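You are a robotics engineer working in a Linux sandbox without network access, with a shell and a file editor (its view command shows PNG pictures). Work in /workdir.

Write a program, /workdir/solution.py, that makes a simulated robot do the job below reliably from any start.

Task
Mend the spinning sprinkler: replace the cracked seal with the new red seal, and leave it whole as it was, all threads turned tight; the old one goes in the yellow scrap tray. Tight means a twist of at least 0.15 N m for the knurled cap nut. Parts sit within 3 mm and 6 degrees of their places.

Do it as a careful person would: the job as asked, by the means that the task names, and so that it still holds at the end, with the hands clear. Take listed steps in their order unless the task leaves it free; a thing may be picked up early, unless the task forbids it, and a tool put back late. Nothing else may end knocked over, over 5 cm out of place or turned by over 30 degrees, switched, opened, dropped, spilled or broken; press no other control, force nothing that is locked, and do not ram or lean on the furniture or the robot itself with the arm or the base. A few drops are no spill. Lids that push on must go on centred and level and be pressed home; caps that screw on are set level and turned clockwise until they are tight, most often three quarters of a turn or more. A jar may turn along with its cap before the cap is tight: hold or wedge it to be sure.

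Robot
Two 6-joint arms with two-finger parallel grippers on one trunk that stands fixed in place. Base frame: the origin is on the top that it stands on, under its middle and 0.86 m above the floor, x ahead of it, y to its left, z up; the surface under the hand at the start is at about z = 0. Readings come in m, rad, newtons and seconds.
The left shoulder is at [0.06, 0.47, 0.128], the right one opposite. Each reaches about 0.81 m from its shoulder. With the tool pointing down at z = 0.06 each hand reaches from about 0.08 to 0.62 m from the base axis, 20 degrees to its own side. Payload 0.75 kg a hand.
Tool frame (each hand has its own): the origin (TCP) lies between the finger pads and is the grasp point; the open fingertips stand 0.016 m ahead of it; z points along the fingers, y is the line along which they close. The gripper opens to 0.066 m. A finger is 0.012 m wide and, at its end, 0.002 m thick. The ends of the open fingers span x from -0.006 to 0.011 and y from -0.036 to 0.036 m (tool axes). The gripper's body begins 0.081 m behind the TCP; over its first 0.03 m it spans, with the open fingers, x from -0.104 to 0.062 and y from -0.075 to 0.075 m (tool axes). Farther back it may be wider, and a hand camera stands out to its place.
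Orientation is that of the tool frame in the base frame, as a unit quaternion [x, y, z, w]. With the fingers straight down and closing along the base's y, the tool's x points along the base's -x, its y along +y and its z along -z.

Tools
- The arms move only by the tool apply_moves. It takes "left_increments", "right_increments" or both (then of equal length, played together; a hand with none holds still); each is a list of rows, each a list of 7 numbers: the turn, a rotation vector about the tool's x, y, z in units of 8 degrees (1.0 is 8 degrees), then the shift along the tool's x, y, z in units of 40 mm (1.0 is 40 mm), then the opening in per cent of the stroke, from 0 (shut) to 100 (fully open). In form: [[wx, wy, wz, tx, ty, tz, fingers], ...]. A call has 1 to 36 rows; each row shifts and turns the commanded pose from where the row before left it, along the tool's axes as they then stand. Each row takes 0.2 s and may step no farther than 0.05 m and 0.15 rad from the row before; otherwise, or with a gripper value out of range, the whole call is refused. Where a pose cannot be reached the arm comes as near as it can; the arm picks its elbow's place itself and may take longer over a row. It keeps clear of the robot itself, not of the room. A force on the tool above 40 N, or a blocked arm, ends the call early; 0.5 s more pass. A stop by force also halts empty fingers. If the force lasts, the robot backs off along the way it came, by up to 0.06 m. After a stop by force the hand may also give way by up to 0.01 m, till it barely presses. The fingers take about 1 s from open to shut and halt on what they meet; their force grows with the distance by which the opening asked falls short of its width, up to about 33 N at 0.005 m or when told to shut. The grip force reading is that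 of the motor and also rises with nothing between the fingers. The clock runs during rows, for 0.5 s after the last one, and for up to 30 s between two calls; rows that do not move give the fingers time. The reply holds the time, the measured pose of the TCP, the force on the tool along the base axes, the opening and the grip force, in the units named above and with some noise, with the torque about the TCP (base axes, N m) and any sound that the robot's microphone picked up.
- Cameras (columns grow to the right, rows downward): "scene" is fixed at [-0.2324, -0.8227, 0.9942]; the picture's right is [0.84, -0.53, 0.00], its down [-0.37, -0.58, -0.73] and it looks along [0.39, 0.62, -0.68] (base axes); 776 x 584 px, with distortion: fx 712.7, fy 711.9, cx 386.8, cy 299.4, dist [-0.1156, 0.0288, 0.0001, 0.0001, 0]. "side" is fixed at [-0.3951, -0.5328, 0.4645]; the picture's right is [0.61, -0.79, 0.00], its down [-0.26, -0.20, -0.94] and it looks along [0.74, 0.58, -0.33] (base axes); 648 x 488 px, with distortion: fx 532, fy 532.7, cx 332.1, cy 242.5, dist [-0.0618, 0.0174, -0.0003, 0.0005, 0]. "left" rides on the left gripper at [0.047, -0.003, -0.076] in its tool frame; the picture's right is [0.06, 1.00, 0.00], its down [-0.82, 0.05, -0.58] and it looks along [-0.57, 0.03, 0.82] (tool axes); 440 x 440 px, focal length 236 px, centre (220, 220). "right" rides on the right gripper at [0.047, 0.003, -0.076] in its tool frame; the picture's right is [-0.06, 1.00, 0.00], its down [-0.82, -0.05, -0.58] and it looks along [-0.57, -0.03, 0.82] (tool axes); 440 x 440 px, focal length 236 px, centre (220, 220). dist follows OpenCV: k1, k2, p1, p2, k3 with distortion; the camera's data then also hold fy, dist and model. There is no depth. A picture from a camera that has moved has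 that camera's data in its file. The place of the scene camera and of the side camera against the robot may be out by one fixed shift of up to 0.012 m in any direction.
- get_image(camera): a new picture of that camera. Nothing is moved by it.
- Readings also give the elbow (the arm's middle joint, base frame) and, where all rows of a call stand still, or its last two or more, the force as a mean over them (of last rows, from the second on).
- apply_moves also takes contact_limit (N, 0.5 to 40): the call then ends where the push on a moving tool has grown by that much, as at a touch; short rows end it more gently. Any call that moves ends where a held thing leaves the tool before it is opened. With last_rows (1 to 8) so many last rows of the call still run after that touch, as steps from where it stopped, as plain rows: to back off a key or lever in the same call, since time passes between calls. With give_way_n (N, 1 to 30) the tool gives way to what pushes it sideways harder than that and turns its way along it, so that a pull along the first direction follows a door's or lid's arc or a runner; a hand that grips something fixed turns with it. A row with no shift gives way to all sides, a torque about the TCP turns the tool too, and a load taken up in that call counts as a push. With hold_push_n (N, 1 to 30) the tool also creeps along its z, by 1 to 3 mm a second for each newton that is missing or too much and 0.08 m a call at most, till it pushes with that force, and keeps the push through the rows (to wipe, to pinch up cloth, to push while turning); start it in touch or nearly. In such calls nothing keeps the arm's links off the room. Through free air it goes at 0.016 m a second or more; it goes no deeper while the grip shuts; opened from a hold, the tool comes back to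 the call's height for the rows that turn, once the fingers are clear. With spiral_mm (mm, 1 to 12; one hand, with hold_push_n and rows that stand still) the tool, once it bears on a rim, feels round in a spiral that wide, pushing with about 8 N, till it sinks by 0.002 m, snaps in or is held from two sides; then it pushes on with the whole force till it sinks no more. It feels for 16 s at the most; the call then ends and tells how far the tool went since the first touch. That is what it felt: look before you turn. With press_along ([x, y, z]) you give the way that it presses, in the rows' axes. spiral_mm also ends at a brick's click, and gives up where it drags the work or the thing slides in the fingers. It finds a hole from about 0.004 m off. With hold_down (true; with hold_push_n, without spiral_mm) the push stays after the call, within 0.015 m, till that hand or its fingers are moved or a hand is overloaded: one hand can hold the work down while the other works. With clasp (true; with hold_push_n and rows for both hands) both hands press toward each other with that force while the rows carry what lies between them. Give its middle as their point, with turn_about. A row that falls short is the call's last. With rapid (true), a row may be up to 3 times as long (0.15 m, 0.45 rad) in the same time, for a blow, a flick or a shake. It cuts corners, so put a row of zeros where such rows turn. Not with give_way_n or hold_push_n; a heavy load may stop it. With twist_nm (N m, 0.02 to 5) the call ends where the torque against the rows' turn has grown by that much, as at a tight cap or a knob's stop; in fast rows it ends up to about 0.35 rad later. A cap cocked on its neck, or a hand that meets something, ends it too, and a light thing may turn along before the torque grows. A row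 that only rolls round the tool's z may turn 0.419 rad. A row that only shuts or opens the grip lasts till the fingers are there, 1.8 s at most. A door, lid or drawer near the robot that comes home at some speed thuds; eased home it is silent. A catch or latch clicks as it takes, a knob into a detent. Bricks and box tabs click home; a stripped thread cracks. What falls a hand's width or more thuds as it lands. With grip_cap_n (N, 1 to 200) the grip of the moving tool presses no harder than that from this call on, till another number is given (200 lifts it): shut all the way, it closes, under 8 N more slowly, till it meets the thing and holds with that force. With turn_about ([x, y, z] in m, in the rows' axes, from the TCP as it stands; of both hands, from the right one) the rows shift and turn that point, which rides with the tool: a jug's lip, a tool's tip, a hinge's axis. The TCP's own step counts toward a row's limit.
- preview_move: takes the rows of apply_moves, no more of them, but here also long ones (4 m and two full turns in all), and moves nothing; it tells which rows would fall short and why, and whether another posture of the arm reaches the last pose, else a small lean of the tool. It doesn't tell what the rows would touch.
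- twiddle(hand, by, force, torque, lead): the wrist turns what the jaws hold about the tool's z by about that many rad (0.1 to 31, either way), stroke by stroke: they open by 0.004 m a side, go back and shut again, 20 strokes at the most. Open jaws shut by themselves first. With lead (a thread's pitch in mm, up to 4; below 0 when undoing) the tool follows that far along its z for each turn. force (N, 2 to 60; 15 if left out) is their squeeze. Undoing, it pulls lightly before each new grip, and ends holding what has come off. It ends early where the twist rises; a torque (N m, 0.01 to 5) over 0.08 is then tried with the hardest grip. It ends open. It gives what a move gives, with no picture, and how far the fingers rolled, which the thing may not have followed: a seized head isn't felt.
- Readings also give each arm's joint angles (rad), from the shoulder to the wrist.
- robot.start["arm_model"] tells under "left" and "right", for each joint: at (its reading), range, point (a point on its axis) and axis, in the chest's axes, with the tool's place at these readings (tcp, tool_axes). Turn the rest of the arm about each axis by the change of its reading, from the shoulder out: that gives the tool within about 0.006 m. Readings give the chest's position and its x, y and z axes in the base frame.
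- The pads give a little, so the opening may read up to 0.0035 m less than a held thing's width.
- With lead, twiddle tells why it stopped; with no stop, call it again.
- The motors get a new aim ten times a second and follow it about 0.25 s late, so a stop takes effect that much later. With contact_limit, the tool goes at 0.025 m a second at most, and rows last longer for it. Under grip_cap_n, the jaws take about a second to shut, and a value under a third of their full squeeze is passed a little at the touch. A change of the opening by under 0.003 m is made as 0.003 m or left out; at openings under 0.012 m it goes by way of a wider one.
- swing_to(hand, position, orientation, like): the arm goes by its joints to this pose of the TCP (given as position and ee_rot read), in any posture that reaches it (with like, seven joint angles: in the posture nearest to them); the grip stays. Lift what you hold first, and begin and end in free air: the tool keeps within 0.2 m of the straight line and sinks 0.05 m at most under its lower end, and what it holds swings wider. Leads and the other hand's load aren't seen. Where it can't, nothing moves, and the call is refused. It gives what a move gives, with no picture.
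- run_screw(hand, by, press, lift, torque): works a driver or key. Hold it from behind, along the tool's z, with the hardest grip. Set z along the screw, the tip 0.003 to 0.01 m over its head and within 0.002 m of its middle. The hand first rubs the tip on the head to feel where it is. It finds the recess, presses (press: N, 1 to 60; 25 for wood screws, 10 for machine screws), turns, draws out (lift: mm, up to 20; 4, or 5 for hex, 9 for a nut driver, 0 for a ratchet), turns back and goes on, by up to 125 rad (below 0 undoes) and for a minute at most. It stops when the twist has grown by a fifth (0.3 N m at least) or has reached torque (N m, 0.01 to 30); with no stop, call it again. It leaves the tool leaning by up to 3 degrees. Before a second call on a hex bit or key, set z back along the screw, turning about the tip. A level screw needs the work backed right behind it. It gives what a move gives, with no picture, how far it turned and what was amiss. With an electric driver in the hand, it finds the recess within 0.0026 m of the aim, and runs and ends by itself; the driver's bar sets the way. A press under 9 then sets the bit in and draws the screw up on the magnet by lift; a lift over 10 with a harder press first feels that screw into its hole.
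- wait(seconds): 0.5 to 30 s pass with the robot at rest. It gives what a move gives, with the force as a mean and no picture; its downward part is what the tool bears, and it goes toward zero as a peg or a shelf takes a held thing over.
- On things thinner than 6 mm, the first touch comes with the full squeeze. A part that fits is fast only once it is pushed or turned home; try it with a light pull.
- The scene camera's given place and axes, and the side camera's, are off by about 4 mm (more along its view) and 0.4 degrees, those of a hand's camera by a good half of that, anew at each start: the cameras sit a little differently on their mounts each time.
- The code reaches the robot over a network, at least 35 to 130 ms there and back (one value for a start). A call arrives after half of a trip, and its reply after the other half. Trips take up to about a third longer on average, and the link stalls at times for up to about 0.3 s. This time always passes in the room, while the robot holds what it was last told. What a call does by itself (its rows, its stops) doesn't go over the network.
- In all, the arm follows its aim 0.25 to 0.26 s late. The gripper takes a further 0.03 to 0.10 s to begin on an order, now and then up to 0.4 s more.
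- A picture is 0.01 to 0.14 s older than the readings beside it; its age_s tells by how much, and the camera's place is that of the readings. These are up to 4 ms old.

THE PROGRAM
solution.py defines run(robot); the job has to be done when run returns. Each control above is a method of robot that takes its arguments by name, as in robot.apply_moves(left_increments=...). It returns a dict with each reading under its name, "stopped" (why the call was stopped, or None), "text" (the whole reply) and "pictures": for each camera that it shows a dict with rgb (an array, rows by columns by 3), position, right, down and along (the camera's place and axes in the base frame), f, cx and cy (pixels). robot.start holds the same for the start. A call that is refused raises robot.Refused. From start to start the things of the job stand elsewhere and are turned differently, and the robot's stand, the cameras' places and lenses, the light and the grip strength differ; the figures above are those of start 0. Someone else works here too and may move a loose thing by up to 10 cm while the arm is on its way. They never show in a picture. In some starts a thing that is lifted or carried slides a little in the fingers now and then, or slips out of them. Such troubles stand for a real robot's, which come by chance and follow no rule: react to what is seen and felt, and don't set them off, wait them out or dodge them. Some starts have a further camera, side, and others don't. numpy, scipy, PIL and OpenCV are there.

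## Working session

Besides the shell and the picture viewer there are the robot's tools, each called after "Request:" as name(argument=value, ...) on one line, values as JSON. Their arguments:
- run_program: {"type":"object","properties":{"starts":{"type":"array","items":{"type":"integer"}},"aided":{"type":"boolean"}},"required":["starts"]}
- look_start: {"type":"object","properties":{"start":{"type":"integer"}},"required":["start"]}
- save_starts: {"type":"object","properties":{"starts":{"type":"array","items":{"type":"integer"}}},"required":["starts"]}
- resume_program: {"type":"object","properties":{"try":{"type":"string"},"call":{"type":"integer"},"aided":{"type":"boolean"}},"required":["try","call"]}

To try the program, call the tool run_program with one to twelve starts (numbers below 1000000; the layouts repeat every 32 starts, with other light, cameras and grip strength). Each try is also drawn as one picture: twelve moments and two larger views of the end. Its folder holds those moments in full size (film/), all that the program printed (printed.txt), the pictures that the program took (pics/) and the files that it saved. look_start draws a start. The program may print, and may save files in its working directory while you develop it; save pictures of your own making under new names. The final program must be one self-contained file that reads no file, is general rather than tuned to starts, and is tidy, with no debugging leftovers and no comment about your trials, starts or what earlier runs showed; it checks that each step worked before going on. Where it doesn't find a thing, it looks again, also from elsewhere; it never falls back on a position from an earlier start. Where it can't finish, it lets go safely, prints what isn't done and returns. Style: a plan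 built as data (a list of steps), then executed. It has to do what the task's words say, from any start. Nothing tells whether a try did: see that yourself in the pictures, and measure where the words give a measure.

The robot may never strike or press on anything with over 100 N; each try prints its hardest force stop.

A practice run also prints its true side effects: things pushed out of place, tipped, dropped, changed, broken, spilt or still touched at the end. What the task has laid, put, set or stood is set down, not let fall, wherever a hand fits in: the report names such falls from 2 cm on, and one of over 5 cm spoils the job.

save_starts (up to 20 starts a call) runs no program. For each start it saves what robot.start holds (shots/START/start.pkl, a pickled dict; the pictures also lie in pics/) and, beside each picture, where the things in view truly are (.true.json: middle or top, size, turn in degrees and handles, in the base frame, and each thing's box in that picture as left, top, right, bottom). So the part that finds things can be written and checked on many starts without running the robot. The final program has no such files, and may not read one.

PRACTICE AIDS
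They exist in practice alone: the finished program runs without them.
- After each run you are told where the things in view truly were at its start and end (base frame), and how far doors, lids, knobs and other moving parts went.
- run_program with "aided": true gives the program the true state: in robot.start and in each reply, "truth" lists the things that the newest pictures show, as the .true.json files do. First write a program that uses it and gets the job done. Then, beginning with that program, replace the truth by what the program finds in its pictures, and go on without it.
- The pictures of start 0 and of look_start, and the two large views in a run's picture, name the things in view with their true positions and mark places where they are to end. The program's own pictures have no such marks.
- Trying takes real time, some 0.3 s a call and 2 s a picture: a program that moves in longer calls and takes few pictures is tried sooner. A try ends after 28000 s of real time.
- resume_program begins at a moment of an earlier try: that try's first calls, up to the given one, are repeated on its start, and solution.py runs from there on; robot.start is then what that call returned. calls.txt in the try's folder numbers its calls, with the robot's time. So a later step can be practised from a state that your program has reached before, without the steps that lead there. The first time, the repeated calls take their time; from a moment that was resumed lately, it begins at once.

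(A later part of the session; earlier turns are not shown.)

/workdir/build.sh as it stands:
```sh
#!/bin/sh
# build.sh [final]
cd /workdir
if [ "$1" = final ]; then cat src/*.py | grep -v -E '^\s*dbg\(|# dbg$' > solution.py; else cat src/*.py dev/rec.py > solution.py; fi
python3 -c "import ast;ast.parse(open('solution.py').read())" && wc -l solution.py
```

```bash
cd /workdir && cat src/e_job.py dev/rec.py
```

```text
# ------------------------------------------------------------------- the job

CRUISE = 0.235
POST = np.array([-0.015, 0.0, 0.0])
MIDDLE = np.array([0.15, 0.0, 0.0])
WIDE, AJAR = 0.046, 0.038
THIRD = 2 * np.pi / 3

# Where a hand looks over the table from: bearing from its shoulder toward the
# middle (degrees), distance, height and lean (degrees).  It rests at the first.
LOOKOUTS = [(20, 0.22, 0.30, 0), (75, 0.22, 0.28, -10), (52, 0.30, 0.29, 0), (105, 0.24, 0.29, -10),
            (75, 0.40, 0.26, 0), (52, 0.46, 0.26, 0), (135, 0.24, 0.30, 0)]


class Job:
    """What is known of the things, and the skills that the plan is made of."""

    def __init__(self, robot):
        self.arms = [Arm(robot, hand) for hand in ("left", "right")]
        self.places = {SPRINKLER: MIDDLE}
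        self.bulky = np.zeros((0, 3))
        self.stack = [OLD_SEAL, ROTOR, NUT]
        self.held = None
        self.grasp = None
        self.hose = self.rotor_mark = self.rotor_turn = 0.0
        self.unscrewed = 0.0

    # Getting about

    def go_to_lookout(self, index):
        angle, distance, height, lean = LOOKOUTS[index]
        angle *= -self.arm.side * DEG
        point = at_height(self.arm.shoulder + distance * level(angle), height)
        self.arm.travel(pointing_down(point, angle, lean * DEG), 0.28)

    def use(self, arm):
        if arm is not self.arm:
            self.go_to_lookout(0)
            self.arm = arm

    def use_arm_for(self, *places):
        def effort(arm):
            return max(0.46, *apart(places, arm.shoulder)) - 0.01 * (arm is self.arm)
        self.use(min(self.arms, key=effort))

    def travel(self, goal):
        """Cross to a pose above the sprinkler's height and wide of the robot's post."""
        arm, start = self.arm, self.arm.tool
        way = start.p + np.linspace(0, 1, 21)[:, None] * (goal.p - start.p)
        gaps = apart(way, POST)
        if gaps.min() < min(0.19, gaps[0], gaps[-1]) - 5 * MM:
            corner = POST + 0.19 * level(bearing(way[gaps.argmin()] - POST))
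            arm.travel(Pose(at_height(corner, arm.floor + CRUISE), start.R), arm.floor + CRUISE)
        arm.travel(goal, arm.floor + CRUISE)

    def look_at(self, place, back=0.03, aside=0.0):
        heading = self.arm.azimuth(place)
        point = place - back * level(heading) + aside * level(heading + np.pi / 2)
        self.travel(pointing_down(at_height(point, self.arm.floor + CRUISE), heading))
        return self.arm.look()

    def gap_to_bulky(self, points):
        return apart(points[..., None, :], self.bulky).min(-1, initial=1)

    def headings(self, place):
        """The headings that the wrist allows at a place, the easiest first."""
        return self.arm.azimuth(place) + np.array(sorted(range(-150, 151, 2), key=abs)) * DEG

    def heading_at(self, place, headings=None):
        """The heading that best keeps the gripper's body off tall things at a place."""
        headings = self.headings(place) if headings is None else headings
        body = np.array([[0.104, 0, 0], [0.09, 0.05, 0], [0.09, -0.05, 0], [0.02, 0.08, 0],
                         [0.02, -0.08, 0], [-0.06, 0.04, 0], [-0.06, -0.04, 0]])
        body = place + body @ turn(-UP * headings[:, None])
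        sprinkler = SPRINKLER.room if ROTOR in self.stack else 0.02
        gap = np.minimum.reduce([apart(body, POST) - 0.04, self.gap_to_bulky(body) + 0.02,
                                 apart(body, self.arm.shoulder) - 0.09,
                                 apart(body, self.places[SPRINKLER]) - sprinkler]).min(1)
        return headings[np.argmax(gap >= min(gap.max(), 0.035))]

    def heading_over_spindle(self, part):
        """A heading from which neither hose connector nor rotor arm confuses the spindle."""
        headings = self.headings(self.places[SPRINKLER])
        good = np.abs(wrap(headings - self.hose)) > 38 * DEG
        if part is ROTOR:
            good &= np.abs(wrap(headings + np.pi - self.hose - self.rotor_turn, THIRD)) > 20 * DEG
        return headings[good.argmax()]

    def lean_for(self, part, heading):
        """The least lean of the fingers with which the arm gets a part over the spindle."""
        point = at_height(self.places[SPRINKLER], self.arm.floor + SPINDLE_TOP + part.hold + 0.02)
        leans = [0] if part is NUT else np.array([0, 4, 8, 12, 16, 20]) * DEG
        return min(leans, key=lambda lean: max(
            Arm.STRETCH, self.arm.stretch(pointing_down(point, heading, lean))))

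    def parking(self, part, reserved=()):
        """A free place on the table, with room for the hand, near the sprinkler."""
        grid = floor_grid(MIDDLE, 0.5, 0.01).reshape(-1, 3)
        grid = grid[(np.abs(grid[:, 0] - 0.13) < 0.215) & (np.abs(grid[:, 1]) < 0.46)
                    & (np.abs(apart(grid, self.arm.shoulder) - 0.36) < 0.14)]
        room = max(part.room, 0.04)
        gaps = [self.gap_to_bulky(grid) - max(room, 0.08), apart(grid, POST) - max(room, 0.09) - 0.06,
                apart(grid, self.arm.shoulder) - room - 0.1, apart(grid, self.places[SPRINKLER]) - 0.22]
        gaps += [apart(grid, place) - thing.room - room
                 for thing, place in [*self.places.items(), *reserved] if thing is not part]
        merit = np.minimum(np.min(gaps, 0), 0.035) - 0.03 * apart(grid, self.places[SPRINKLER])
        dbg('parking', part.name, grid[merit.argmax()], np.array(gaps)[:, merit.argmax()])
        return at_height(grid[merit.argmax()], self.arm.floor)

    # Finding things

    def find_sprinkler(self, view, span, doubt):
        """Fit the sprinkler, whose uprightness also shows the arm's sag (doubt, in degrees)."""
        arm, fits = self.arm, []
        shape = [SEATED_RING, FOOT] if ROTOR in self.stack else [THREAD, SHAFT, FOOT]
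        near = at_height(self.places[SPRINKLER], arm.floor)
        for _, place in spot(view, SPRINKLER.patch, near, span, 2):
            ray = unit(place - view.pose.p)
            cov = leeway(6, 0, ray * (5 + 6 * doubt))
            foot = Pose(fit(view, [FOOT], Pose(place), cov + leeway(0, doubt),
                            seek(view, [FOOT], Pose(place), cov)).pose.p)
            fits.append(fit(view, shape, foot, leeway(6, doubt),
                            seek(view, shape, foot, leeway(0, doubt, ray * doubt))))
        best = max(fits, key=lambda found: found.support, default=None)
        if best is None or best.support < 0.48 or best.seen < 0.3:
            dbg('no sprinkler', best and best[2:])
            return None
        self.places[SPRINKLER] = base = arm.straighten(view, best.pose)
        dbg('sight', arm.hand, base / MM, best.pose.axis[:2] / DEG, np.array(best[2:]))
        arm.floor = base[2]
        return base

    def sight(self, view, doubt=1.0):
        """Where the middle of the sprinkler's foot stands."""
        base = self.find_sprinkler(view, 0.12, doubt)
        if base is None:
            raise Setback("the sprinkler is not where it was")
        return base

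    def find(self, view, thing, span):
        """The pose of a thing on the table near its last place, or None."""
        near = at_height(self.places.get(thing, MIDDLE), self.arm.floor)
        found = []
        for score, place in spot(view, thing.patch, near, span, 5):
            if self.gap_to_bulky(place) < 0.01:
                continue
            if not thing.shape:
                found.append((score + 0.2, Pose(place)))
                continue
            best = match(view, thing.shape, Pose(place), leeway(3, 1, 7 * unit(place - view.pose.p)))
            if best.seen > 0.5:
                found.append((best.support, best.pose))
        merit, pose = max(found, key=lambda entry: entry[0], default=(0, None))
        dbg('find', thing.name, np.array([f[0] for f in found]), pose and pose.p / MM, pose and pose.axis[:2] / DEG)
        if merit < 0.6:
            return None
        self.places[thing] = pose.p
        if thing is ROTOR:
            self.follow_rotor(view, pose)
        return pose

    def follow_rotor(self, view, pose):
        """Keep track of which way one and the same arm of the rotor points."""
        self.rotor_mark += wrap(rotor_bearing((view, pose)) - self.rotor_mark, THIRD)

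    def search(self, thing):
        """Look for a thing from every lookout of both arms."""
        for arm in sorted(self.arms, key=lambda other: other is not self.arm):
            self.use(arm)
            arm.grip(Arm.STROKE)
            for index in [*range(1, len(LOOKOUTS)), 0]:
                self.go_to_lookout(index)
                if self.find(arm.look(), thing, 0.45):
                    return
        raise Setback(f"the {thing.name} is nowhere to be seen")

    def locate(self, thing, *destinations):
        """Bring an arm that also reaches the destinations over a thing; returns its pose."""
        for _ in range(3):
            before = self.places[thing]
            self.use_arm_for(before, *destinations)
            pose = self.find(self.look_at(before), thing, 0.15)
            if pose is None:
                self.search(thing)
            elif apart(pose.p, before) < 0.04:
                return pose
        raise Setback(f"the {thing.name} cannot be made out")

    def survey(self):
        """Find the things, and the places where something bulky stands."""
        grid, views = floor_grid(MIDDLE, 0.6, 0.01), []
        for self.arm in self.arms:
            self.arm.grip(Arm.STROKE)
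            self.go_to_lookout(0)
        for arm in self.arms:
            self.use(arm)
            pictures = [arm.look().picture]
            for index in range(1, len(LOOKOUTS)):
                self.go_to_lookout(index)
                view = arm.look()
                pictures.append(view.picture)
                if self.find_sprinkler(view, 0.4, 3.5) is not None:
                    break
            views += [arm.view(picture) for picture in pictures]
        if self.places[SPRINKLER] is MIDDLE:
            raise Setback("the sprinkler is nowhere to be seen")
        taken = np.uint8(~np.any([bare_table(view, grid) for view in views], 0))
        taken = cv2.morphologyEx(taken, cv2.MORPH_OPEN, np.ones((12, 12), np.uint8))
        self.bulky = grid[taken > 0]
        for thing in (TRAY, NEW_SEAL):
            if not any(self.find(view, thing, 0.4) for view in views):
                self.search(thing)

    def study_sprinkler(self):
        """Look at the sprinkler from both sides to learn which way it is turned."""
        sightings = []
        for aside in (0.05, -0.05):
            view = self.look_at(self.places[SPRINKLER], 0.01, aside)
            sightings.append((view, Pose(self.sight(view, 1.5))))
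        self.hose = hose_bearing(*sightings)
        if ROTOR in self.stack:
            self.rotor_mark = rotor_bearing(*[(view, pose.shifted(UP * ROTOR.seat))
                                              for view, pose in sightings])
        dbg('study', self.hose / DEG, self.rotor_mark / DEG)

    def note_assembly(self):
        self.use_arm_for(self.places[SPRINKLER])
        self.study_sprinkler()
        self.rotor_turn = self.rotor_mark - self.hose

    def height_on_spindle(self, view, part, expected=0.0, doubt=2):
        """How far above its seat a part is seen on the spindle, or None."""
        base = self.places[SPRINKLER]
        if part is not NUT:
            view = view.behind([THREAD] if part is ROTOR else [THREAD, SHAFT], Pose(base))
        found = match(view, part.shape, Pose(base + UP * (part.seat + expected)),
                      leeway((0.4, 0.4, doubt), 0.7))
        dbg('on spindle', part.name, (found.pose.p - base - UP * part.seat) / MM, np.array(found[2:]))
        return found.pose.p[2] - base[2] - part.seat if found.support > 0.5 else None

    # Handling parts

    def plan_grasp(self, part, lean):
        """Choose how the part is to sit in the tool frame."""
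        tool = pointing_down(np.zeros(3), 0, lean)
        pads = tool.apply(np.array([0.5 * MM if part is NUT else 2 * MM, 0, 0.015]))
        self.grasp = tool.inverse() @ Pose(pads - UP * (part.hold - 0.015))

    def carrying(self, point, heading):
        """The tool's pose when the part in its grasp stands upright on a point."""
        turned = pointing_down(point, heading).R
        turned = swing(turned @ self.grasp.axis, UP) @ turned
        return Pose(point - turned @ self.grasp.p, turned)

    def is_holding(self):
        return self.arm.opening == 0 and 0.02 < self.arm.width < 0.033

    def close_on(self, part):
        self.arm.grip(0)
        dbg('grip', part.name, self.arm.width, self.arm.read('grip_force'))
        if not self.is_holding():
            raise Setback(f"the fingers missed the {part.name}")

    def check_grasp(self):
        """Measure how the held part sits; returns the view with that part masked out."""
        if not self.is_holding():
            raise Setback(f"the {self.held.name} has slipped out")
        view = self.arm.look()
        found = match(view, self.held.shape, view.tool @ self.grasp, leeway((2.5, 0.7, 2.5), (2, 4)))
        dbg('held', self.held.name, (view.tool.inverse() @ found.pose).p / MM, (view.tool.inverse() @ found.pose).axis[:2] / DEG, np.array(found[2:]))
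        if found.support < 0.5:
            raise Setback(f"the {self.held.name} sits askew in the fingers")
        self.grasp = view.tool.inverse() @ found.pose
        return view.behind(self.held.shape, found.pose)

    def let_go(self, height):
        """Open and rise straight to a height above the table."""
        arm = self.arm
        arm.ease()
        arm.grip(AJAR)
        self.held = None
        arm.move(Pose(at_height(arm.tool.p, arm.floor + height), arm.tool.R), 0.015)

    def pick_up(self, part):
        """Take a part from the table in the grasp in which it is to go on."""
        place = self.locate(part, self.places[SPRINKLER]).p
        arm, fitting = self.arm, self.heading_over_spindle(part)
        headings = self.headings(place)
        if part is ROTOR:
            wanted = fitting - self.hose - self.rotor_turn + self.rotor_mark
            misses = np.abs(wrap(headings - wanted, THIRD)) + 0.2 * np.abs(wrap(headings - wanted))
            headings = headings[[misses.argmin()]]
        heading = self.heading_at(place, headings)
        self.plan_grasp(part, self.lean_for(part, fitting))
        arm.grip(WIDE)
        for gap in (0.07, 0.03):
            self.travel(self.carrying(place + UP * gap, heading))
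            pose = self.find(arm.look(), part, 0.04)
            if pose is None or apart(pose.p, place) > gap / 3:
                raise Setback(f"the {part.name} has been moved")
            place = pose.p
        arm.move(self.carrying(place + UP * 8 * MM, heading), 0.01)
        arm.settle(self.carrying(place, heading), 0.8 * MM, 1.2 * MM)
        self.close_on(part)
        self.held = part
        arm.move(arm.tool.shifted(UP * 0.03), 0.01)
        self.check_grasp()

    def put_down(self, place, heading):
        """Lower the held part until it stands, and let it go."""
        arm, part = self.arm, self.held
        self.travel(self.carrying(place + UP * 0.04, heading))
        arm.move(self.carrying(place + UP * 0.012, heading), 0.01)
        if arm.creep(self.carrying(place - UP * 0.022, heading), 3 * MM):
            raise Setback(f"the {part.name} met no surface")
        self.places[part] = (arm.tool @ self.grasp).p
        self.let_go(0.1)

    # Taking the sprinkler apart

    def grip_nut(self, roll):
        """Turn the open hand to a roll angle and grip the nut on the spindle's axis."""
        arm = self.arm
        self.plan_grasp(NUT, 0)
        if apart(arm.tool.p, self.places[SPRINKLER]) > 6 * MM or arm.tool.p[2] > arm.floor + 0.19:
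            self.use_arm_for(self.places[SPRINKLER])
            arm, heading = self.arm, self.arm.azimuth(self.places[SPRINKLER])
            arm.grip(WIDE)
            base = self.sight(self.look_at(self.places[SPRINKLER]), 1.5)
            self.travel(self.carrying(base + UP * 0.17, heading))
        else:
            arm.grip(AJAR)
        arm.roll(roll)
        view = arm.look()
        base = self.sight(view, 0.3)
        rise = min(self.unscrewed * PITCH, THREAD_LENGTH)
        self.height_on_spindle(view, NUT, rise)  # dbg
        arm.settle(self.carrying(base + UP * (NUT.seat + rise), arm.heading), 0.7 * MM)
        self.close_on(NUT)

    def unscrew(self):
        for _ in range(12):
            self.grip_nut(Arm.ROLL)
            arm, floor = self.arm, self.arm.floor
            turned, stop = arm.roll(-Arm.ROLL, -2 * Arm.ROLL * PITCH)
            self.unscrewed -= turned
            dbg('stroke', self.unscrewed, stop, arm.read('moment'), arm.width)
            if self.unscrewed * PITCH < THREAD_LENGTH + 0.2 * MM:
                continue
            start = arm.tool
            if arm.creep(start.shifted(UP * 0.014), 3 * MM, 5 * MM):
                if self.sight(arm.look(), 0.5)[2] < floor + 4 * MM:
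                    return
            arm.nudge(start)
        raise Setback("the cap nut does not come off")

    def pull_off(self, part):
        base = self.places[SPRINKLER]
        self.use_arm_for(base, self.places[TRAY] if part is OLD_SEAL else base)
        arm, heading = self.arm, self.heading_over_spindle(part)
        self.plan_grasp(part, self.lean_for(part, heading))
        arm.grip(WIDE)
        self.travel(self.carrying(at_height(base, arm.floor + 0.195 - part.hold), heading))
        base = self.sight(arm.look(), 1.5)
        self.travel(self.carrying(base + UP * (0.175 - part.hold), heading))
        view = arm.look()
        base = self.sight(view, 0.5)
        if apart(self.carrying(base, heading).p, arm.tool.p) > 0.01:
            raise Setback("the sprinkler has been moved")
        arm.move(self.carrying(base + UP * (part.seat + 8 * MM), heading), 0.012)
        arm.settle(self.carrying(base + UP * part.seat, heading), 0.7 * MM)
        self.close_on(part)
        if part is ROTOR:
            self.follow_rotor(view, Pose(base + UP * part.seat))
        arm.move(arm.tool.shifted(UP * 0.012), 4 * MM)
        self.sight(arm.look(), 0.3)  # dbg
        arm.move(self.carrying(base + UP * (SPINDLE_TOP + 0.015), heading), 6 * MM)

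    def take_off(self, part):
        if part is NUT:
            self.unscrew()
        else:
            self.pull_off(part)
        self.stack.remove(part)
        self.held = part
        self.check_grasp()

    def set_aside(self, part):
        if part in self.stack:
            self.take_off(part)
        if self.held:
            reserved = [(ROTOR, self.parking(ROTOR))] if ROTOR in self.stack else []
            place = self.parking(part, reserved)
            heading = self.heading_at(place)
            if part is ROTOR:
                self.rotor_mark += heading - self.arm.heading
            self.put_down(place, heading)
            if self.find(self.arm.look(), part, 0.04):
                return
        self.locate(part)

    def scrap(self, part):
        if part in self.stack:
            self.take_off(part)
        tray = self.find(self.look_at(self.places[TRAY], 0.0), TRAY, 0.15)
        tray = self.find(self.look_at(self.places[TRAY], 0.01), TRAY, 0.15)
        self.put_down(tray.p + UP * 4 * MM, self.heading_at(tray.p))
        self.find(self.arm.look(), part, 0.04)

    # Putting it together

    def line_up(self, part):
        """Hold the part just over the spindle's tip; returns the hand's heading."""
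        arm, heading = self.arm, self.heading_over_spindle(part)
        base = at_height(self.places[SPRINKLER], arm.floor)
        self.travel(self.carrying(base + UP * (SPINDLE_TOP + 0.035), heading))
        for gap, doubt in ((0.02, 1.5), (8 * MM, 0.5), (4 * MM, 0.1)):
            view = self.check_grasp()
            base = self.sight(view, doubt)
            if part is ROTOR and gap > 5 * MM:
                seen = rotor_bearing((view, view.tool @ self.grasp))
                heading = arm.heading + wrap(self.hose + self.rotor_turn - seen, THIRD)
            goal = self.carrying(base + UP * (SPINDLE_TOP + gap), heading)
            if gap > 0.01:
                arm.move(goal, 0.01)
            else:
                arm.settle(goal, 0.4 * MM if gap < 5 * MM else 1.5 * MM, 2 * MM)
            dbg('  lined', (arm.tool.p - goal.p) / MM)
        return heading

    def feel_in(self, goal):
        """Sink to a pose, rubbing round in small circles wherever the part catches."""
        arm = self.arm
        for _ in range(4):
            if arm.creep(goal, 2 * MM):
                return True
            caught = arm.tool.p[2]
            arm.look()  # dbg
            for index in range(14):
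                offset = level(arm.heading + index * 1.1) * (0.8 + 0.1 * index) * MM
                arm.nudge(Pose(at_height(goal.p + offset, caught - 3 * MM), goal.R), touching=True)
                dbg('   rub', offset[:2] / MM, (arm.tool.p - at_height(goal.p, caught)) / MM)
                if arm.tool.p[2] < caught - 1.8 * MM:
                    goal = Pose(at_height(arm.tool.p, goal.p[2]), goal.R)
                    break
            else:
                return False
        return False

    def slide_on(self, part):
        if not self.held:
            if part is ROTOR:
                self.use_arm_for(self.places[SPRINKLER], self.places[ROTOR])
                self.study_sprinkler()
            self.pick_up(part)
        arm, heading = self.arm, self.line_up(part)
        base = self.places[SPRINKLER]
        if not self.feel_in(self.carrying(base + UP * (SPINDLE_TOP - 0.022), heading)):
            raise Setback(f"the {part.name} does not go onto the spindle")
        self.sight(arm.look(), 0.1)  # dbg
        seat = self.carrying(base + UP * (part.seat - 0.01), heading)
        arm.creep(Pose(at_height(arm.tool.p, seat.p[2]), seat.R), 5 * MM, 6 * MM)
        self.stack.append(part)
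        self.places.pop(part)
        self.let_go(0.175)
        view = arm.look()
        self.sight(view, 0.5)
        height = self.height_on_spindle(view, part)
        if height is None or height > 2 * MM:
            raise Setback(f"the {part.name} is not on its seat")

    def start_nut(self):
        if not self.held:
            self.pick_up(NUT)
        arm, heading = self.arm, self.line_up(NUT)
        base = self.places[SPRINKLER]
        arm.creep(self.carrying(base + UP * NUT.seat, heading), 2 * MM)
        rest = at_height(base, (arm.tool @ self.grasp).p[2] - 2 * MM)
        dbg('nut rests', (rest[2] - base[2]) / MM + 2)
        arm.look()  # dbg
        for angle in (0.5, 1.0, 1.5):
            arm.move(self.carrying(rest, heading - angle), touching=True)
        arm.look()  # dbg
        self.unscrewed = THREAD_LENGTH / PITCH - 1.5
        self.stack.append(NUT)
        self.places.pop(NUT)
        self.held = None
        arm.ease()

    def tighten(self):
        for _ in range(12):
            self.grip_nut(-Arm.ROLL)
            arm = self.arm
            turned, stop = arm.roll(Arm.ROLL, 2 * Arm.ROLL * PITCH, 0.25, twist_nm=0.2)
            self.unscrewed = max(self.unscrewed - turned, 0)
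            dbg('stroke', self.unscrewed, turned, stop, arm.read('moment'), arm.width)
            if stop:
                break
        self.let_go(0.2)
        view = arm.look()
        self.sight(view, 0.5)
        self.height_on_spindle(view, NUT)

    def withdraw(self):
        self.go_to_lookout(0)


Step = namedtuple("Step", "title skill arguments", defaults=[()])

PLAN = [
    Step("find the things", Job.survey),
    Step("note how the sprinkler is put together", Job.note_assembly),
    Step("unscrew the cap nut and set it aside", Job.set_aside, (NUT,)),
    Step("lift off the rotor and set it aside", Job.set_aside, (ROTOR,)),
    Step("put the cracked seal in the scrap tray", Job.scrap, (OLD_SEAL,)),
    Step("fit the red seal", Job.slide_on, (NEW_SEAL,)),
    Step("put the rotor back", Job.slide_on, (ROTOR,)),
    Step("start the cap nut on its thread", Job.start_nut),
    Step("turn the cap nut tight", Job.tighten),
    Step("take the hands away", Job.withdraw),
]


def run(robot):
    job = Job(robot)
    for step in PLAN:
        dbg('=====', step.title, job.arm.reply['time_s'])
        try:
            step.skill(job, *step.arguments)
        except Setback as trouble:
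            print(f"{step.title}: {trouble}")
            job.arm.look()
            return


import pickle as _pk, builtins as _bi, traceback as _tb
np.set_printoptions(suppress=True,linewidth=200,precision=2)
_LOG=[];_SEEN={}
def dbg(*a):
    with open('dbg.txt','a') as f: _bi.print(f'[{len(_LOG)}]',*a,file=f)
def print(*a):
    _bi.print(*a); dbg('>>',*a)
class _Rec:
    def __init__(s,robot): s.robot=robot; s.start=robot.start; s.Refused=robot.Refused
    def __getattr__(s,name):
        def f(**k):
            r=getattr(s.robot,name)(**k)
            _LOG.append((name,k,{a:(v if a!='pictures' else {c:dict(q) for c,q in v.items()}) for a,v in r.items()}))
            if name!='get_image':
                x=[l for l in r['text'].split('\n') if not l.startswith(('time_s','left_','right_','chest')) and 'allow a turn' not in l and l.strip()]
                if x: dbg('TEXT',x)
            return r
        return f
_look=Arm.look
def _look2(s):
    v=_look(s); _LOG[-1][2]['state']=dict(sag=s.sag.copy(),mount_error=s.mount_error.copy(),floor=s.floor)
    T=[(t['name'].split()[-2][:3]+t['name'].split()[-1][:3],*[round(c*1e3) for c in t['centre'][:2]],round(t['foot_top_z'][0]*1e3),round(t['yaw']),t['tilt']) for t in _LOG[-1][2].get('truth') or [] if 'centre' in t]
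    N=[t for t in T if _SEEN.get(t[0])!=t];_SEEN.update({t[0]:t for t in T})
    if N: dbg('TRUE',*[' '.join(map(str,t))+' |' for t in N])
    return v
Arm.look=_look2
_fit=fit
def fit(view,shape,expected,cov,start=None):
    f=_fit(view,shape,expected,cov,start)
    if _LOG and not isinstance(shape[0],Finger):
        cam=view.pose.inverse()
        _LOG[-1][2].setdefault('fits',[]).append(([next((k for k,v in globals().items() if v is p),'?') for p in shape],[((cam@q).p,(cam@q).R) for q in (expected,f.pose)],cov,f.support,f.seen))
    return f
_run=run
def run(robot):
    try: _run(_Rec(robot))
    except Exception: dbg(_tb.format_exc()); raise
    finally: _pk.dump(_LOG,open('log.pkl','wb'))
```

```bash
cd /workdir && sed -i 's/        self.sight(arm.look(), 0.3)  # dbg/        arm.look()  # dbg/; s/        self.sight(arm.look(), 0.1)  # dbg/        arm.look()  # dbg/' src/e_job.py && ./build.sh && cat dev/fake.py dev/off.py dev/u.py dev/lay.py && for s in 0 21; do python3 dev/fake.py $s 2>&1 | tail -5; grep -E '=====|>>|LIMIT|Error' /tmp/fk/dbg.txt | head -30; done
```

```text
1311 solution.py
"""kinematic stand-in with a crude painter, only to catch typos"""
import pickle,sys,os
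sys.path.insert(0,'/workdir/dev');from lay import truth
os.makedirs('/tmp/fk',exist_ok=True);os.chdir('/tmp/fk');open('dbg.txt','w')
exec(open('/workdir/solution.py').read())
Arm.SLACK=Arm.SLACK*1e-3;Arm.DROOP=Arm.DROOP*0;Arm.NOT_WORTH_REVERSING=Arm.SLACK*0
class R:
    class Refused(Exception): pass
    def __init__(s,n):
        s.start=pickle.load(open(f'/workdir/shots/{n}/start.pkl','rb'));s.r=dict(s.start,text='',stopped=None);s.r.pop('pictures')
        s.A={h:Arm(s,h) for h in ('left','right')};s.q={h:a.joints for h,a in s.A.items()};s.c={h:a.tool for h,a in s.A.items()};T=truth(n);s.base=at_height(T['knurled cap nut']['centre'],0)
        s.P={p:Pose(s.base+UP*p.seat) for p in (OLD_SEAL,ROTOR,NUT)};s.P[NEW_SEAL]=Pose(at_height(T['red seal']['centre'],0));s.tray=at_height(T.get('yellow scrap tray',{'centre':[.152,-.067]})['centre'],0);s.held=None;s.n=0
    def get_image(s,camera):
        a=s.A[camera];a.reply=s.r;c=a.tool@a.mount;p=dict(s.start['pictures'][camera],position=c.p,right=c.R[:,0],down=c.R[:,1],along=c.R[:,2]);v=a.view(p);im=np.full((440,440,3),110,np.uint8)
        col={GREEN:(90,170,130),RED:(210,60,50),YELLOW:(190,165,70),COPPER:(210,140,100),DARK:(40,40,40)}
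        L=[(lathe(YELLOW,(20,60)),Pose(s.tray)),(FOOT,Pose(s.base)),(BLACK_WALL,s.P[OLD_SEAL]),(RED_WALL,s.P[NEW_SEAL]),(SHAFT,Pose(s.base)),(THREAD,Pose(s.base))]+[(x,s.P[ROTOR]) for x in ROTOR.shape[::-1]]+[(CAP,s.P[NUT])]+([(x,s.P[s.held[0]]) for x in s.held[0].shape[::-1]] if s.held else [])
        for x,P in L:
            m=np.zeros((440,440),np.uint8)
            if c.inverse().apply(P.p)[2]>.03: x.cover(m,v,P);im[cv2.erode(m,cv2.getStructuringElement(2,(5,5)))>0]=col[x.tint]
        im[cv2.erode(v.hidden,np.ones((5,5),np.uint8))>0]=30
        return dict(pictures={camera:dict(p,rgb=im)},text='')
    def apply_moves(s,**k):
        s.r=dict(s.r,stopped=None)
        for h,a in s.A.items():
            for r in k.get(h+'_increments',[]):
                r=np.array(r);assert length(r[3:6])*.04<.05 and length(r[:3])*8*DEG<(.15 if r[:2].any() else .419),r
                s.c[h]=P=s.c[h].nudged(np.r_[r[3:6]*.04,r[:3]*8*DEG])
                if s.held: P=P.shifted(UP*max(0,-(P@s.held[1]).p[2]))
                s.q[h]=q=a.chain.solve(P,s.q[h]);w=r[6]*.00066
                if length(a.chain.forward(q)[0].p-P.p)>.002 or abs(q[5])>3.05 or q[4]>2.19: dbg('LIMIT',P.p,q)
                if w>.03: s.held=None
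                elif not s.held: s.held=next(((p,P.inverse()@Q) for p,Q in s.P.items() if length(Q.p+UP*p.hold-P.p)<.008),None)
                if s.held: w=.027;s.P[s.held[0]]=P@s.held[1]
                s.r.update({h+'_joint angles':np.insert(q*a.chain.signs,2,0),h+'_position':P.p,h+'_ee_rot':Rotation.from_matrix(P.R).as_quat(),h+'_width':w})
            if 'twist_nm' in k and h+'_increments' in k:
                s.n+=1
                if s.n>6: s.r.update({'stopped':'twist',h+'_moment':[0,0,.3]})
        return s.r
run(R(int(sys.argv[1])))
import sys;sys.path.insert(0,'/workdir/dev')
from u import *
exec(''.join(open(f).read() for f in sorted(glob.glob('/workdir/src/*.py'))))
np.set_printoptions(suppress=True,linewidth=170,precision=2)
def dbg(*a): pass
_c=open('/workdir/dev/cal.py').read();exec(_c[_c.index('def overlay'):_c.index('def run3')]);exec(_c[_c.index('def sdist'):])
def start(s): return pickle.load(open(f'/workdir/shots/{s%32}/start.pkl','rb'))
def arms(s): R=type('R',(),dict(start=start(s)));return {h:Arm(R,h) for h in ('left','right')}
def rundir(r): return r if '/' in r else glob.glob('/workdir/runs/%03d_start%s'%(int(r.split(':')[0]),r.split(':')[1]))[0]
def pics(r,only=None):
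    d=rundir(r);A=arms(int(d.split('start')[1]));L=load(d);out={}
    for x in shots(L):
        if only is not None and x['i'] not in only or x['cam'] not in A: continue
        a=A[x['cam']];a.reply=x['r'];e=L[x['i']-1][2];a.__dict__.update(e['state']);v=a.view(x['pic']);v.rgb=x['pic']['rgb'];v.arm=copy(a);v.truth=x['truth'];v.pic=x['pic']
        v.fits=[(n,v.pose@Pose(*p[0]),v.pose@Pose(*p[1]),c,su,se) for n,p,c,su,se in e.get('fits',[])];out[x['i']]=v
    return out
import numpy as np, pickle, cv2, glob, json, os
from PIL import Image
def mont(ims,name,cols=4,size=None,labels=None):
    ims=[np.ascontiguousarray(i) for i in ims]
    if size: ims=[cv2.resize(i,size,interpolation=cv2.INTER_CUBIC if size[0]>i.shape[1] else cv2.INTER_AREA) for i in ims]
    h,w=ims[0].shape[:2]; n=(len(ims)+cols-1)//cols
    W=np.zeros((n*h,cols*w,3),np.uint8)
    for k,i in enumerate(ims):
        if i.ndim==2: i=np.dstack([i]*3)
        i=i.copy()
        if labels: cv2.putText(i,str(labels[k]),(4,14),0,0.5,(255,255,0),1)
        W[k//cols*h:k//cols*h+h,k%cols*w:k%cols*w+w]=i
    Image.fromarray(W).save(name)
def plot(series,size=(400,220),title='',xs=None):
    im=np.full((size[1],size[0],3),255,np.uint8);lo=min(np.min(s) for s in series);hi=max(np.max(s) for s in series)+1e-9
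    cols=[(0,0,0),(255,0,0),(0,150,0),(0,0,255),(200,120,0),(200,0,200),(0,170,170),(120,120,120),(90,0,0)]
    for k,s in enumerate(series):
        x=np.linspace(5,size[0]-5,len(s));y=size[1]-5-(np.array(s)-lo)/(hi-lo)*(size[1]-25)
        cv2.polylines(im,[np.stack([x,y],1).astype(np.int32)],False,cols[k%9],1,cv2.LINE_AA)
    cv2.putText(im,f'{title} [{lo:.1f},{hi:.1f}]',(4,14),0,.45,(0,0,0),1);return im
def last(n=1): return sorted(glob.glob('/workdir/runs/*'))[-n]
def load(d=None): return pickle.load(open((d or last())+'/log.pkl','rb'))
def shots(L):
    out=[];r=None
    for i,(n,k,a) in enumerate(L):
        if 'left_position' in a: r=a
        if n=='get_image': out.append(dict(i=i+1,cam=k['camera'],pic=a['pictures'][k['camera']],r=r,truth=a.get('truth')))
    return out
import sys;sys.path.insert(0,'/workdir/dev')
from u import *
def truth(s):
    T={}
    for f in glob.glob(f'/workdir/shots/{s}/pics/*.true.json'):
        for t in json.load(open(f))['things']:
            if 'centre' in t: T[t['name']]=t
    return T
K=280
def px(p): return (int(165-p[1]*K),int(200-p[0]*K))
def draw(s):
    T=truth(s);im=np.full((330,330,3),40,np.uint8)
    for n,t in T.items():
        c=t['centre']
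        if n in('yellow scrap tray','spares dish','sprinkler leaflet'):
            a=np.radians(t['yaw']);R=np.array([[np.cos(a),-np.sin(a)],[np.sin(a),np.cos(a)]])
            P=[px(c[:2]+R@(np.array(t['size'][:2])*k/2)) for k in ([1,1],[1,-1],[-1,-1],[-1,1])]
            cv2.polylines(im,[np.array(P)],True,(255,255,0) if 'tray' in n else (255,255,255))
        if 'nut' in n: cv2.circle(im,px(c),int(.072*K),(0,200,100),-1);cv2.circle(im,px(c),int(.115*K),(200,120,60))
        if 'red' in n: cv2.circle(im,px(c),4,(255,0,0),-1)
    cv2.circle(im,px([0,0]),int(.05*K),(100,100,255))
    for y in (.47,-.47): cv2.circle(im,px([.06,y]),int(.1*K),(150,150,150));cv2.circle(im,px([.06,y]),int(.54*K),(80,80,80))
    return im
if __name__=='__main__': mont([draw(s) for s in range(32)],'/workdir/v.png',7,(280,280),list(range(32)))
turn the cap nut tight: the sprinkler is not where it was
[0] ===== find the things 0.0
[12] ===== note how the sprinkler is put together 0.0
[16] ===== unscrew the cap nut and set it aside 0.0
[78] ===== lift off the rotor and set it aside 0.0
[106] ===== put the cracked seal in the scrap tray 0.0
[139] ===== fit the red seal 0.0
[194] ===== put the rotor back 0.0
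[250] ===== start the cap nut on its thread 0.0
[287] ===== turn the cap nut tight 0.0
[290] >> turn the cap nut tight: the sprinkler is not where it was
fit the red seal: the red seal is not on its seat
[0] ===== find the things 0.0
[12] ===== note how the sprinkler is put together 0.0
[17] ===== unscrew the cap nut and set it aside 0.0
[79] ===== lift off the rotor and set it aside 0.0
[107] ===== put the cracked seal in the scrap tray 0.0
[141] ===== fit the red seal 0.0
[197] >> fit the red seal: the red seal is not on its seat
```

Request:
run_program(starts=[0,1,3], aided=true)

```text
start 0: the program ran to its end; ended at 315 s after 221 calls; force stops 0; side effects: sp seal is still touched; picture: runs/012_start0/film.png
truly, at the start (base frame, m): sprinkler foot middle [0.227, -0.047, 0.073], turned -63.0 degrees; red seal middle [0.211, 0.13, 0.011], turned -109.0 degrees; sprinkler rotor middle [0.214, -0.052, 0.125], turned -63.0 degrees; knurled cap nut middle [0.222, -0.05, 0.149], turned -63.0 degrees; cracked seal middle [0.222, -0.05, 0.077], turned -63.0 degrees; yellow scrap tray top [0.262, -0.247, 0.004], turned -47.0 degrees; yellow scrap tray middle [0.262, -0.247, 0.014], turned -47.0 degrees; spares dish middle [0.211, 0.13, 0.004], turned -109.0 degrees; sprinkler leaflet middle [0.606, -0.229, 0.133], turned -105.0 degrees
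truly, at the end (base frame, m): sprinkler foot middle [0.227, -0.047, 0.073], turned -63.0 degrees; red seal middle [0.221, -0.047, 0.152], turned -113.0 degrees; sprinkler rotor middle [0.331, -0.433, 0.041], turned -151.0 degrees; knurled cap nut middle [0.077, -0.258, 0.013], turned -121.0 degrees; cracked seal middle [0.252, -0.254, 0.011], turned -108.0 degrees; yellow scrap tray top [0.262, -0.247, 0.004], turned -47.0 degrees; spares dish middle [0.21, 0.13, 0.004], turned -109.0 degrees; yellow scrap tray middle [0.262, -0.247, 0.014], turned -47.0 degrees; sprinkler leaflet middle [0.606, -0.229, 0.133], turned -105.0 degrees
fit the red seal: the red seal does not go onto the spindle

start 1: the program ran to its end; ended at 305 s after 217 calls; force stops 0; side effects: sp seal is still touched; picture: runs/012_start1/film.png
truly, at the start (base frame, m): sprinkler foot middle [0.204, -0.055, 0.073], turned -91.0 degrees; red seal middle [0.104, 0.095, 0.011], turned -83.0 degrees; sprinkler rotor middle [0.191, -0.053, 0.125], turned -91.0 degrees; knurled cap nut middle [0.199, -0.055, 0.149], turned -91.0 degrees; cracked seal middle [0.199, -0.055, 0.077], turned -91.0 degrees; yellow scrap tray top [0.204, -0.224, 0.004], turned -59.0 degrees; yellow scrap tray middle [0.204, -0.224, 0.014], turned -59.0 degrees; sprinkler leaflet middle [0.469, -0.332, 0.133], turned -75.0 degrees
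truly, at the end (base frame, m): sprinkler foot middle [0.204, -0.055, 0.073], turned -91.0 degrees; red seal middle [0.199, -0.048, 0.153], turned -76.0 degrees; sprinkler rotor middle [-0.014, -0.224, 0.041], turned -51.0 degrees; knurled cap nut middle [0.251, -0.309, 0.013], turned 154.0 degrees; cracked seal middle [0.201, -0.225, 0.011], turned -102.0 degrees; yellow scrap tray top [0.204, -0.223, 0.004], turned -59.0 degrees; yellow scrap tray middle [0.204, -0.223, 0.014], turned -59.0 degrees; spares dish middle [0.104, 0.095, 0.004], turned -83.0 degrees; sprinkler leaflet middle [0.469, -0.332, 0.133], turned -75.0 degrees
fit the red seal: the red seal does not go onto the spindle

start 3: the program ran to its end; ended at 576 s after 405 calls; force stops 0; side effects: none; picture: runs/012_start3/film.png
truly, at the start (base frame, m): sprinkler foot middle [0.192, -0.023, 0.073], turned -94.0 degrees; red seal middle [0.154, 0.151, 0.011], turned -106.0 degrees; sprinkler rotor middle [0.178, -0.02, 0.125], turned -94.0 degrees; knurled cap nut middle [0.186, -0.022, 0.149], turned -94.0 degrees; cracked seal middle [0.186, -0.022, 0.077], turned -94.0 degrees; yellow scrap tray top [0.222, -0.249, 0.004], turned -109.0 degrees; sprinkler leaflet middle [0.464, -0.111, 0.133], turned -84.0 degrees; yellow scrap tray middle [0.222, -0.249, 0.014], turned -109.0 degrees; spares dish middle [0.154, 0.151, 0.004], turned -106.0 degrees
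truly, at the end (base frame, m): sprinkler foot middle [0.192, -0.023, 0.073], turned -94.0 degrees; red seal middle [0.186, -0.022, 0.077], turned -108.0 degrees; sprinkler rotor middle [0.178, -0.023, 0.125], turned -75.0 degrees; knurled cap nut middle [0.186, -0.022, 0.149], turned 178.0 degrees; cracked seal middle [0.213, -0.257, 0.011], turned -88.0 degrees; yellow scrap tray top [0.223, -0.249, 0.004], turned -109.0 degrees; yellow scrap tray middle [0.223, -0.249, 0.014], turned -109.0 degrees; spares dish middle [0.154, 0.15, 0.004], turned -106.0 degrees; sprinkler leaflet middle [0.464, -0.111, 0.133], turned -84.0 degrees
```

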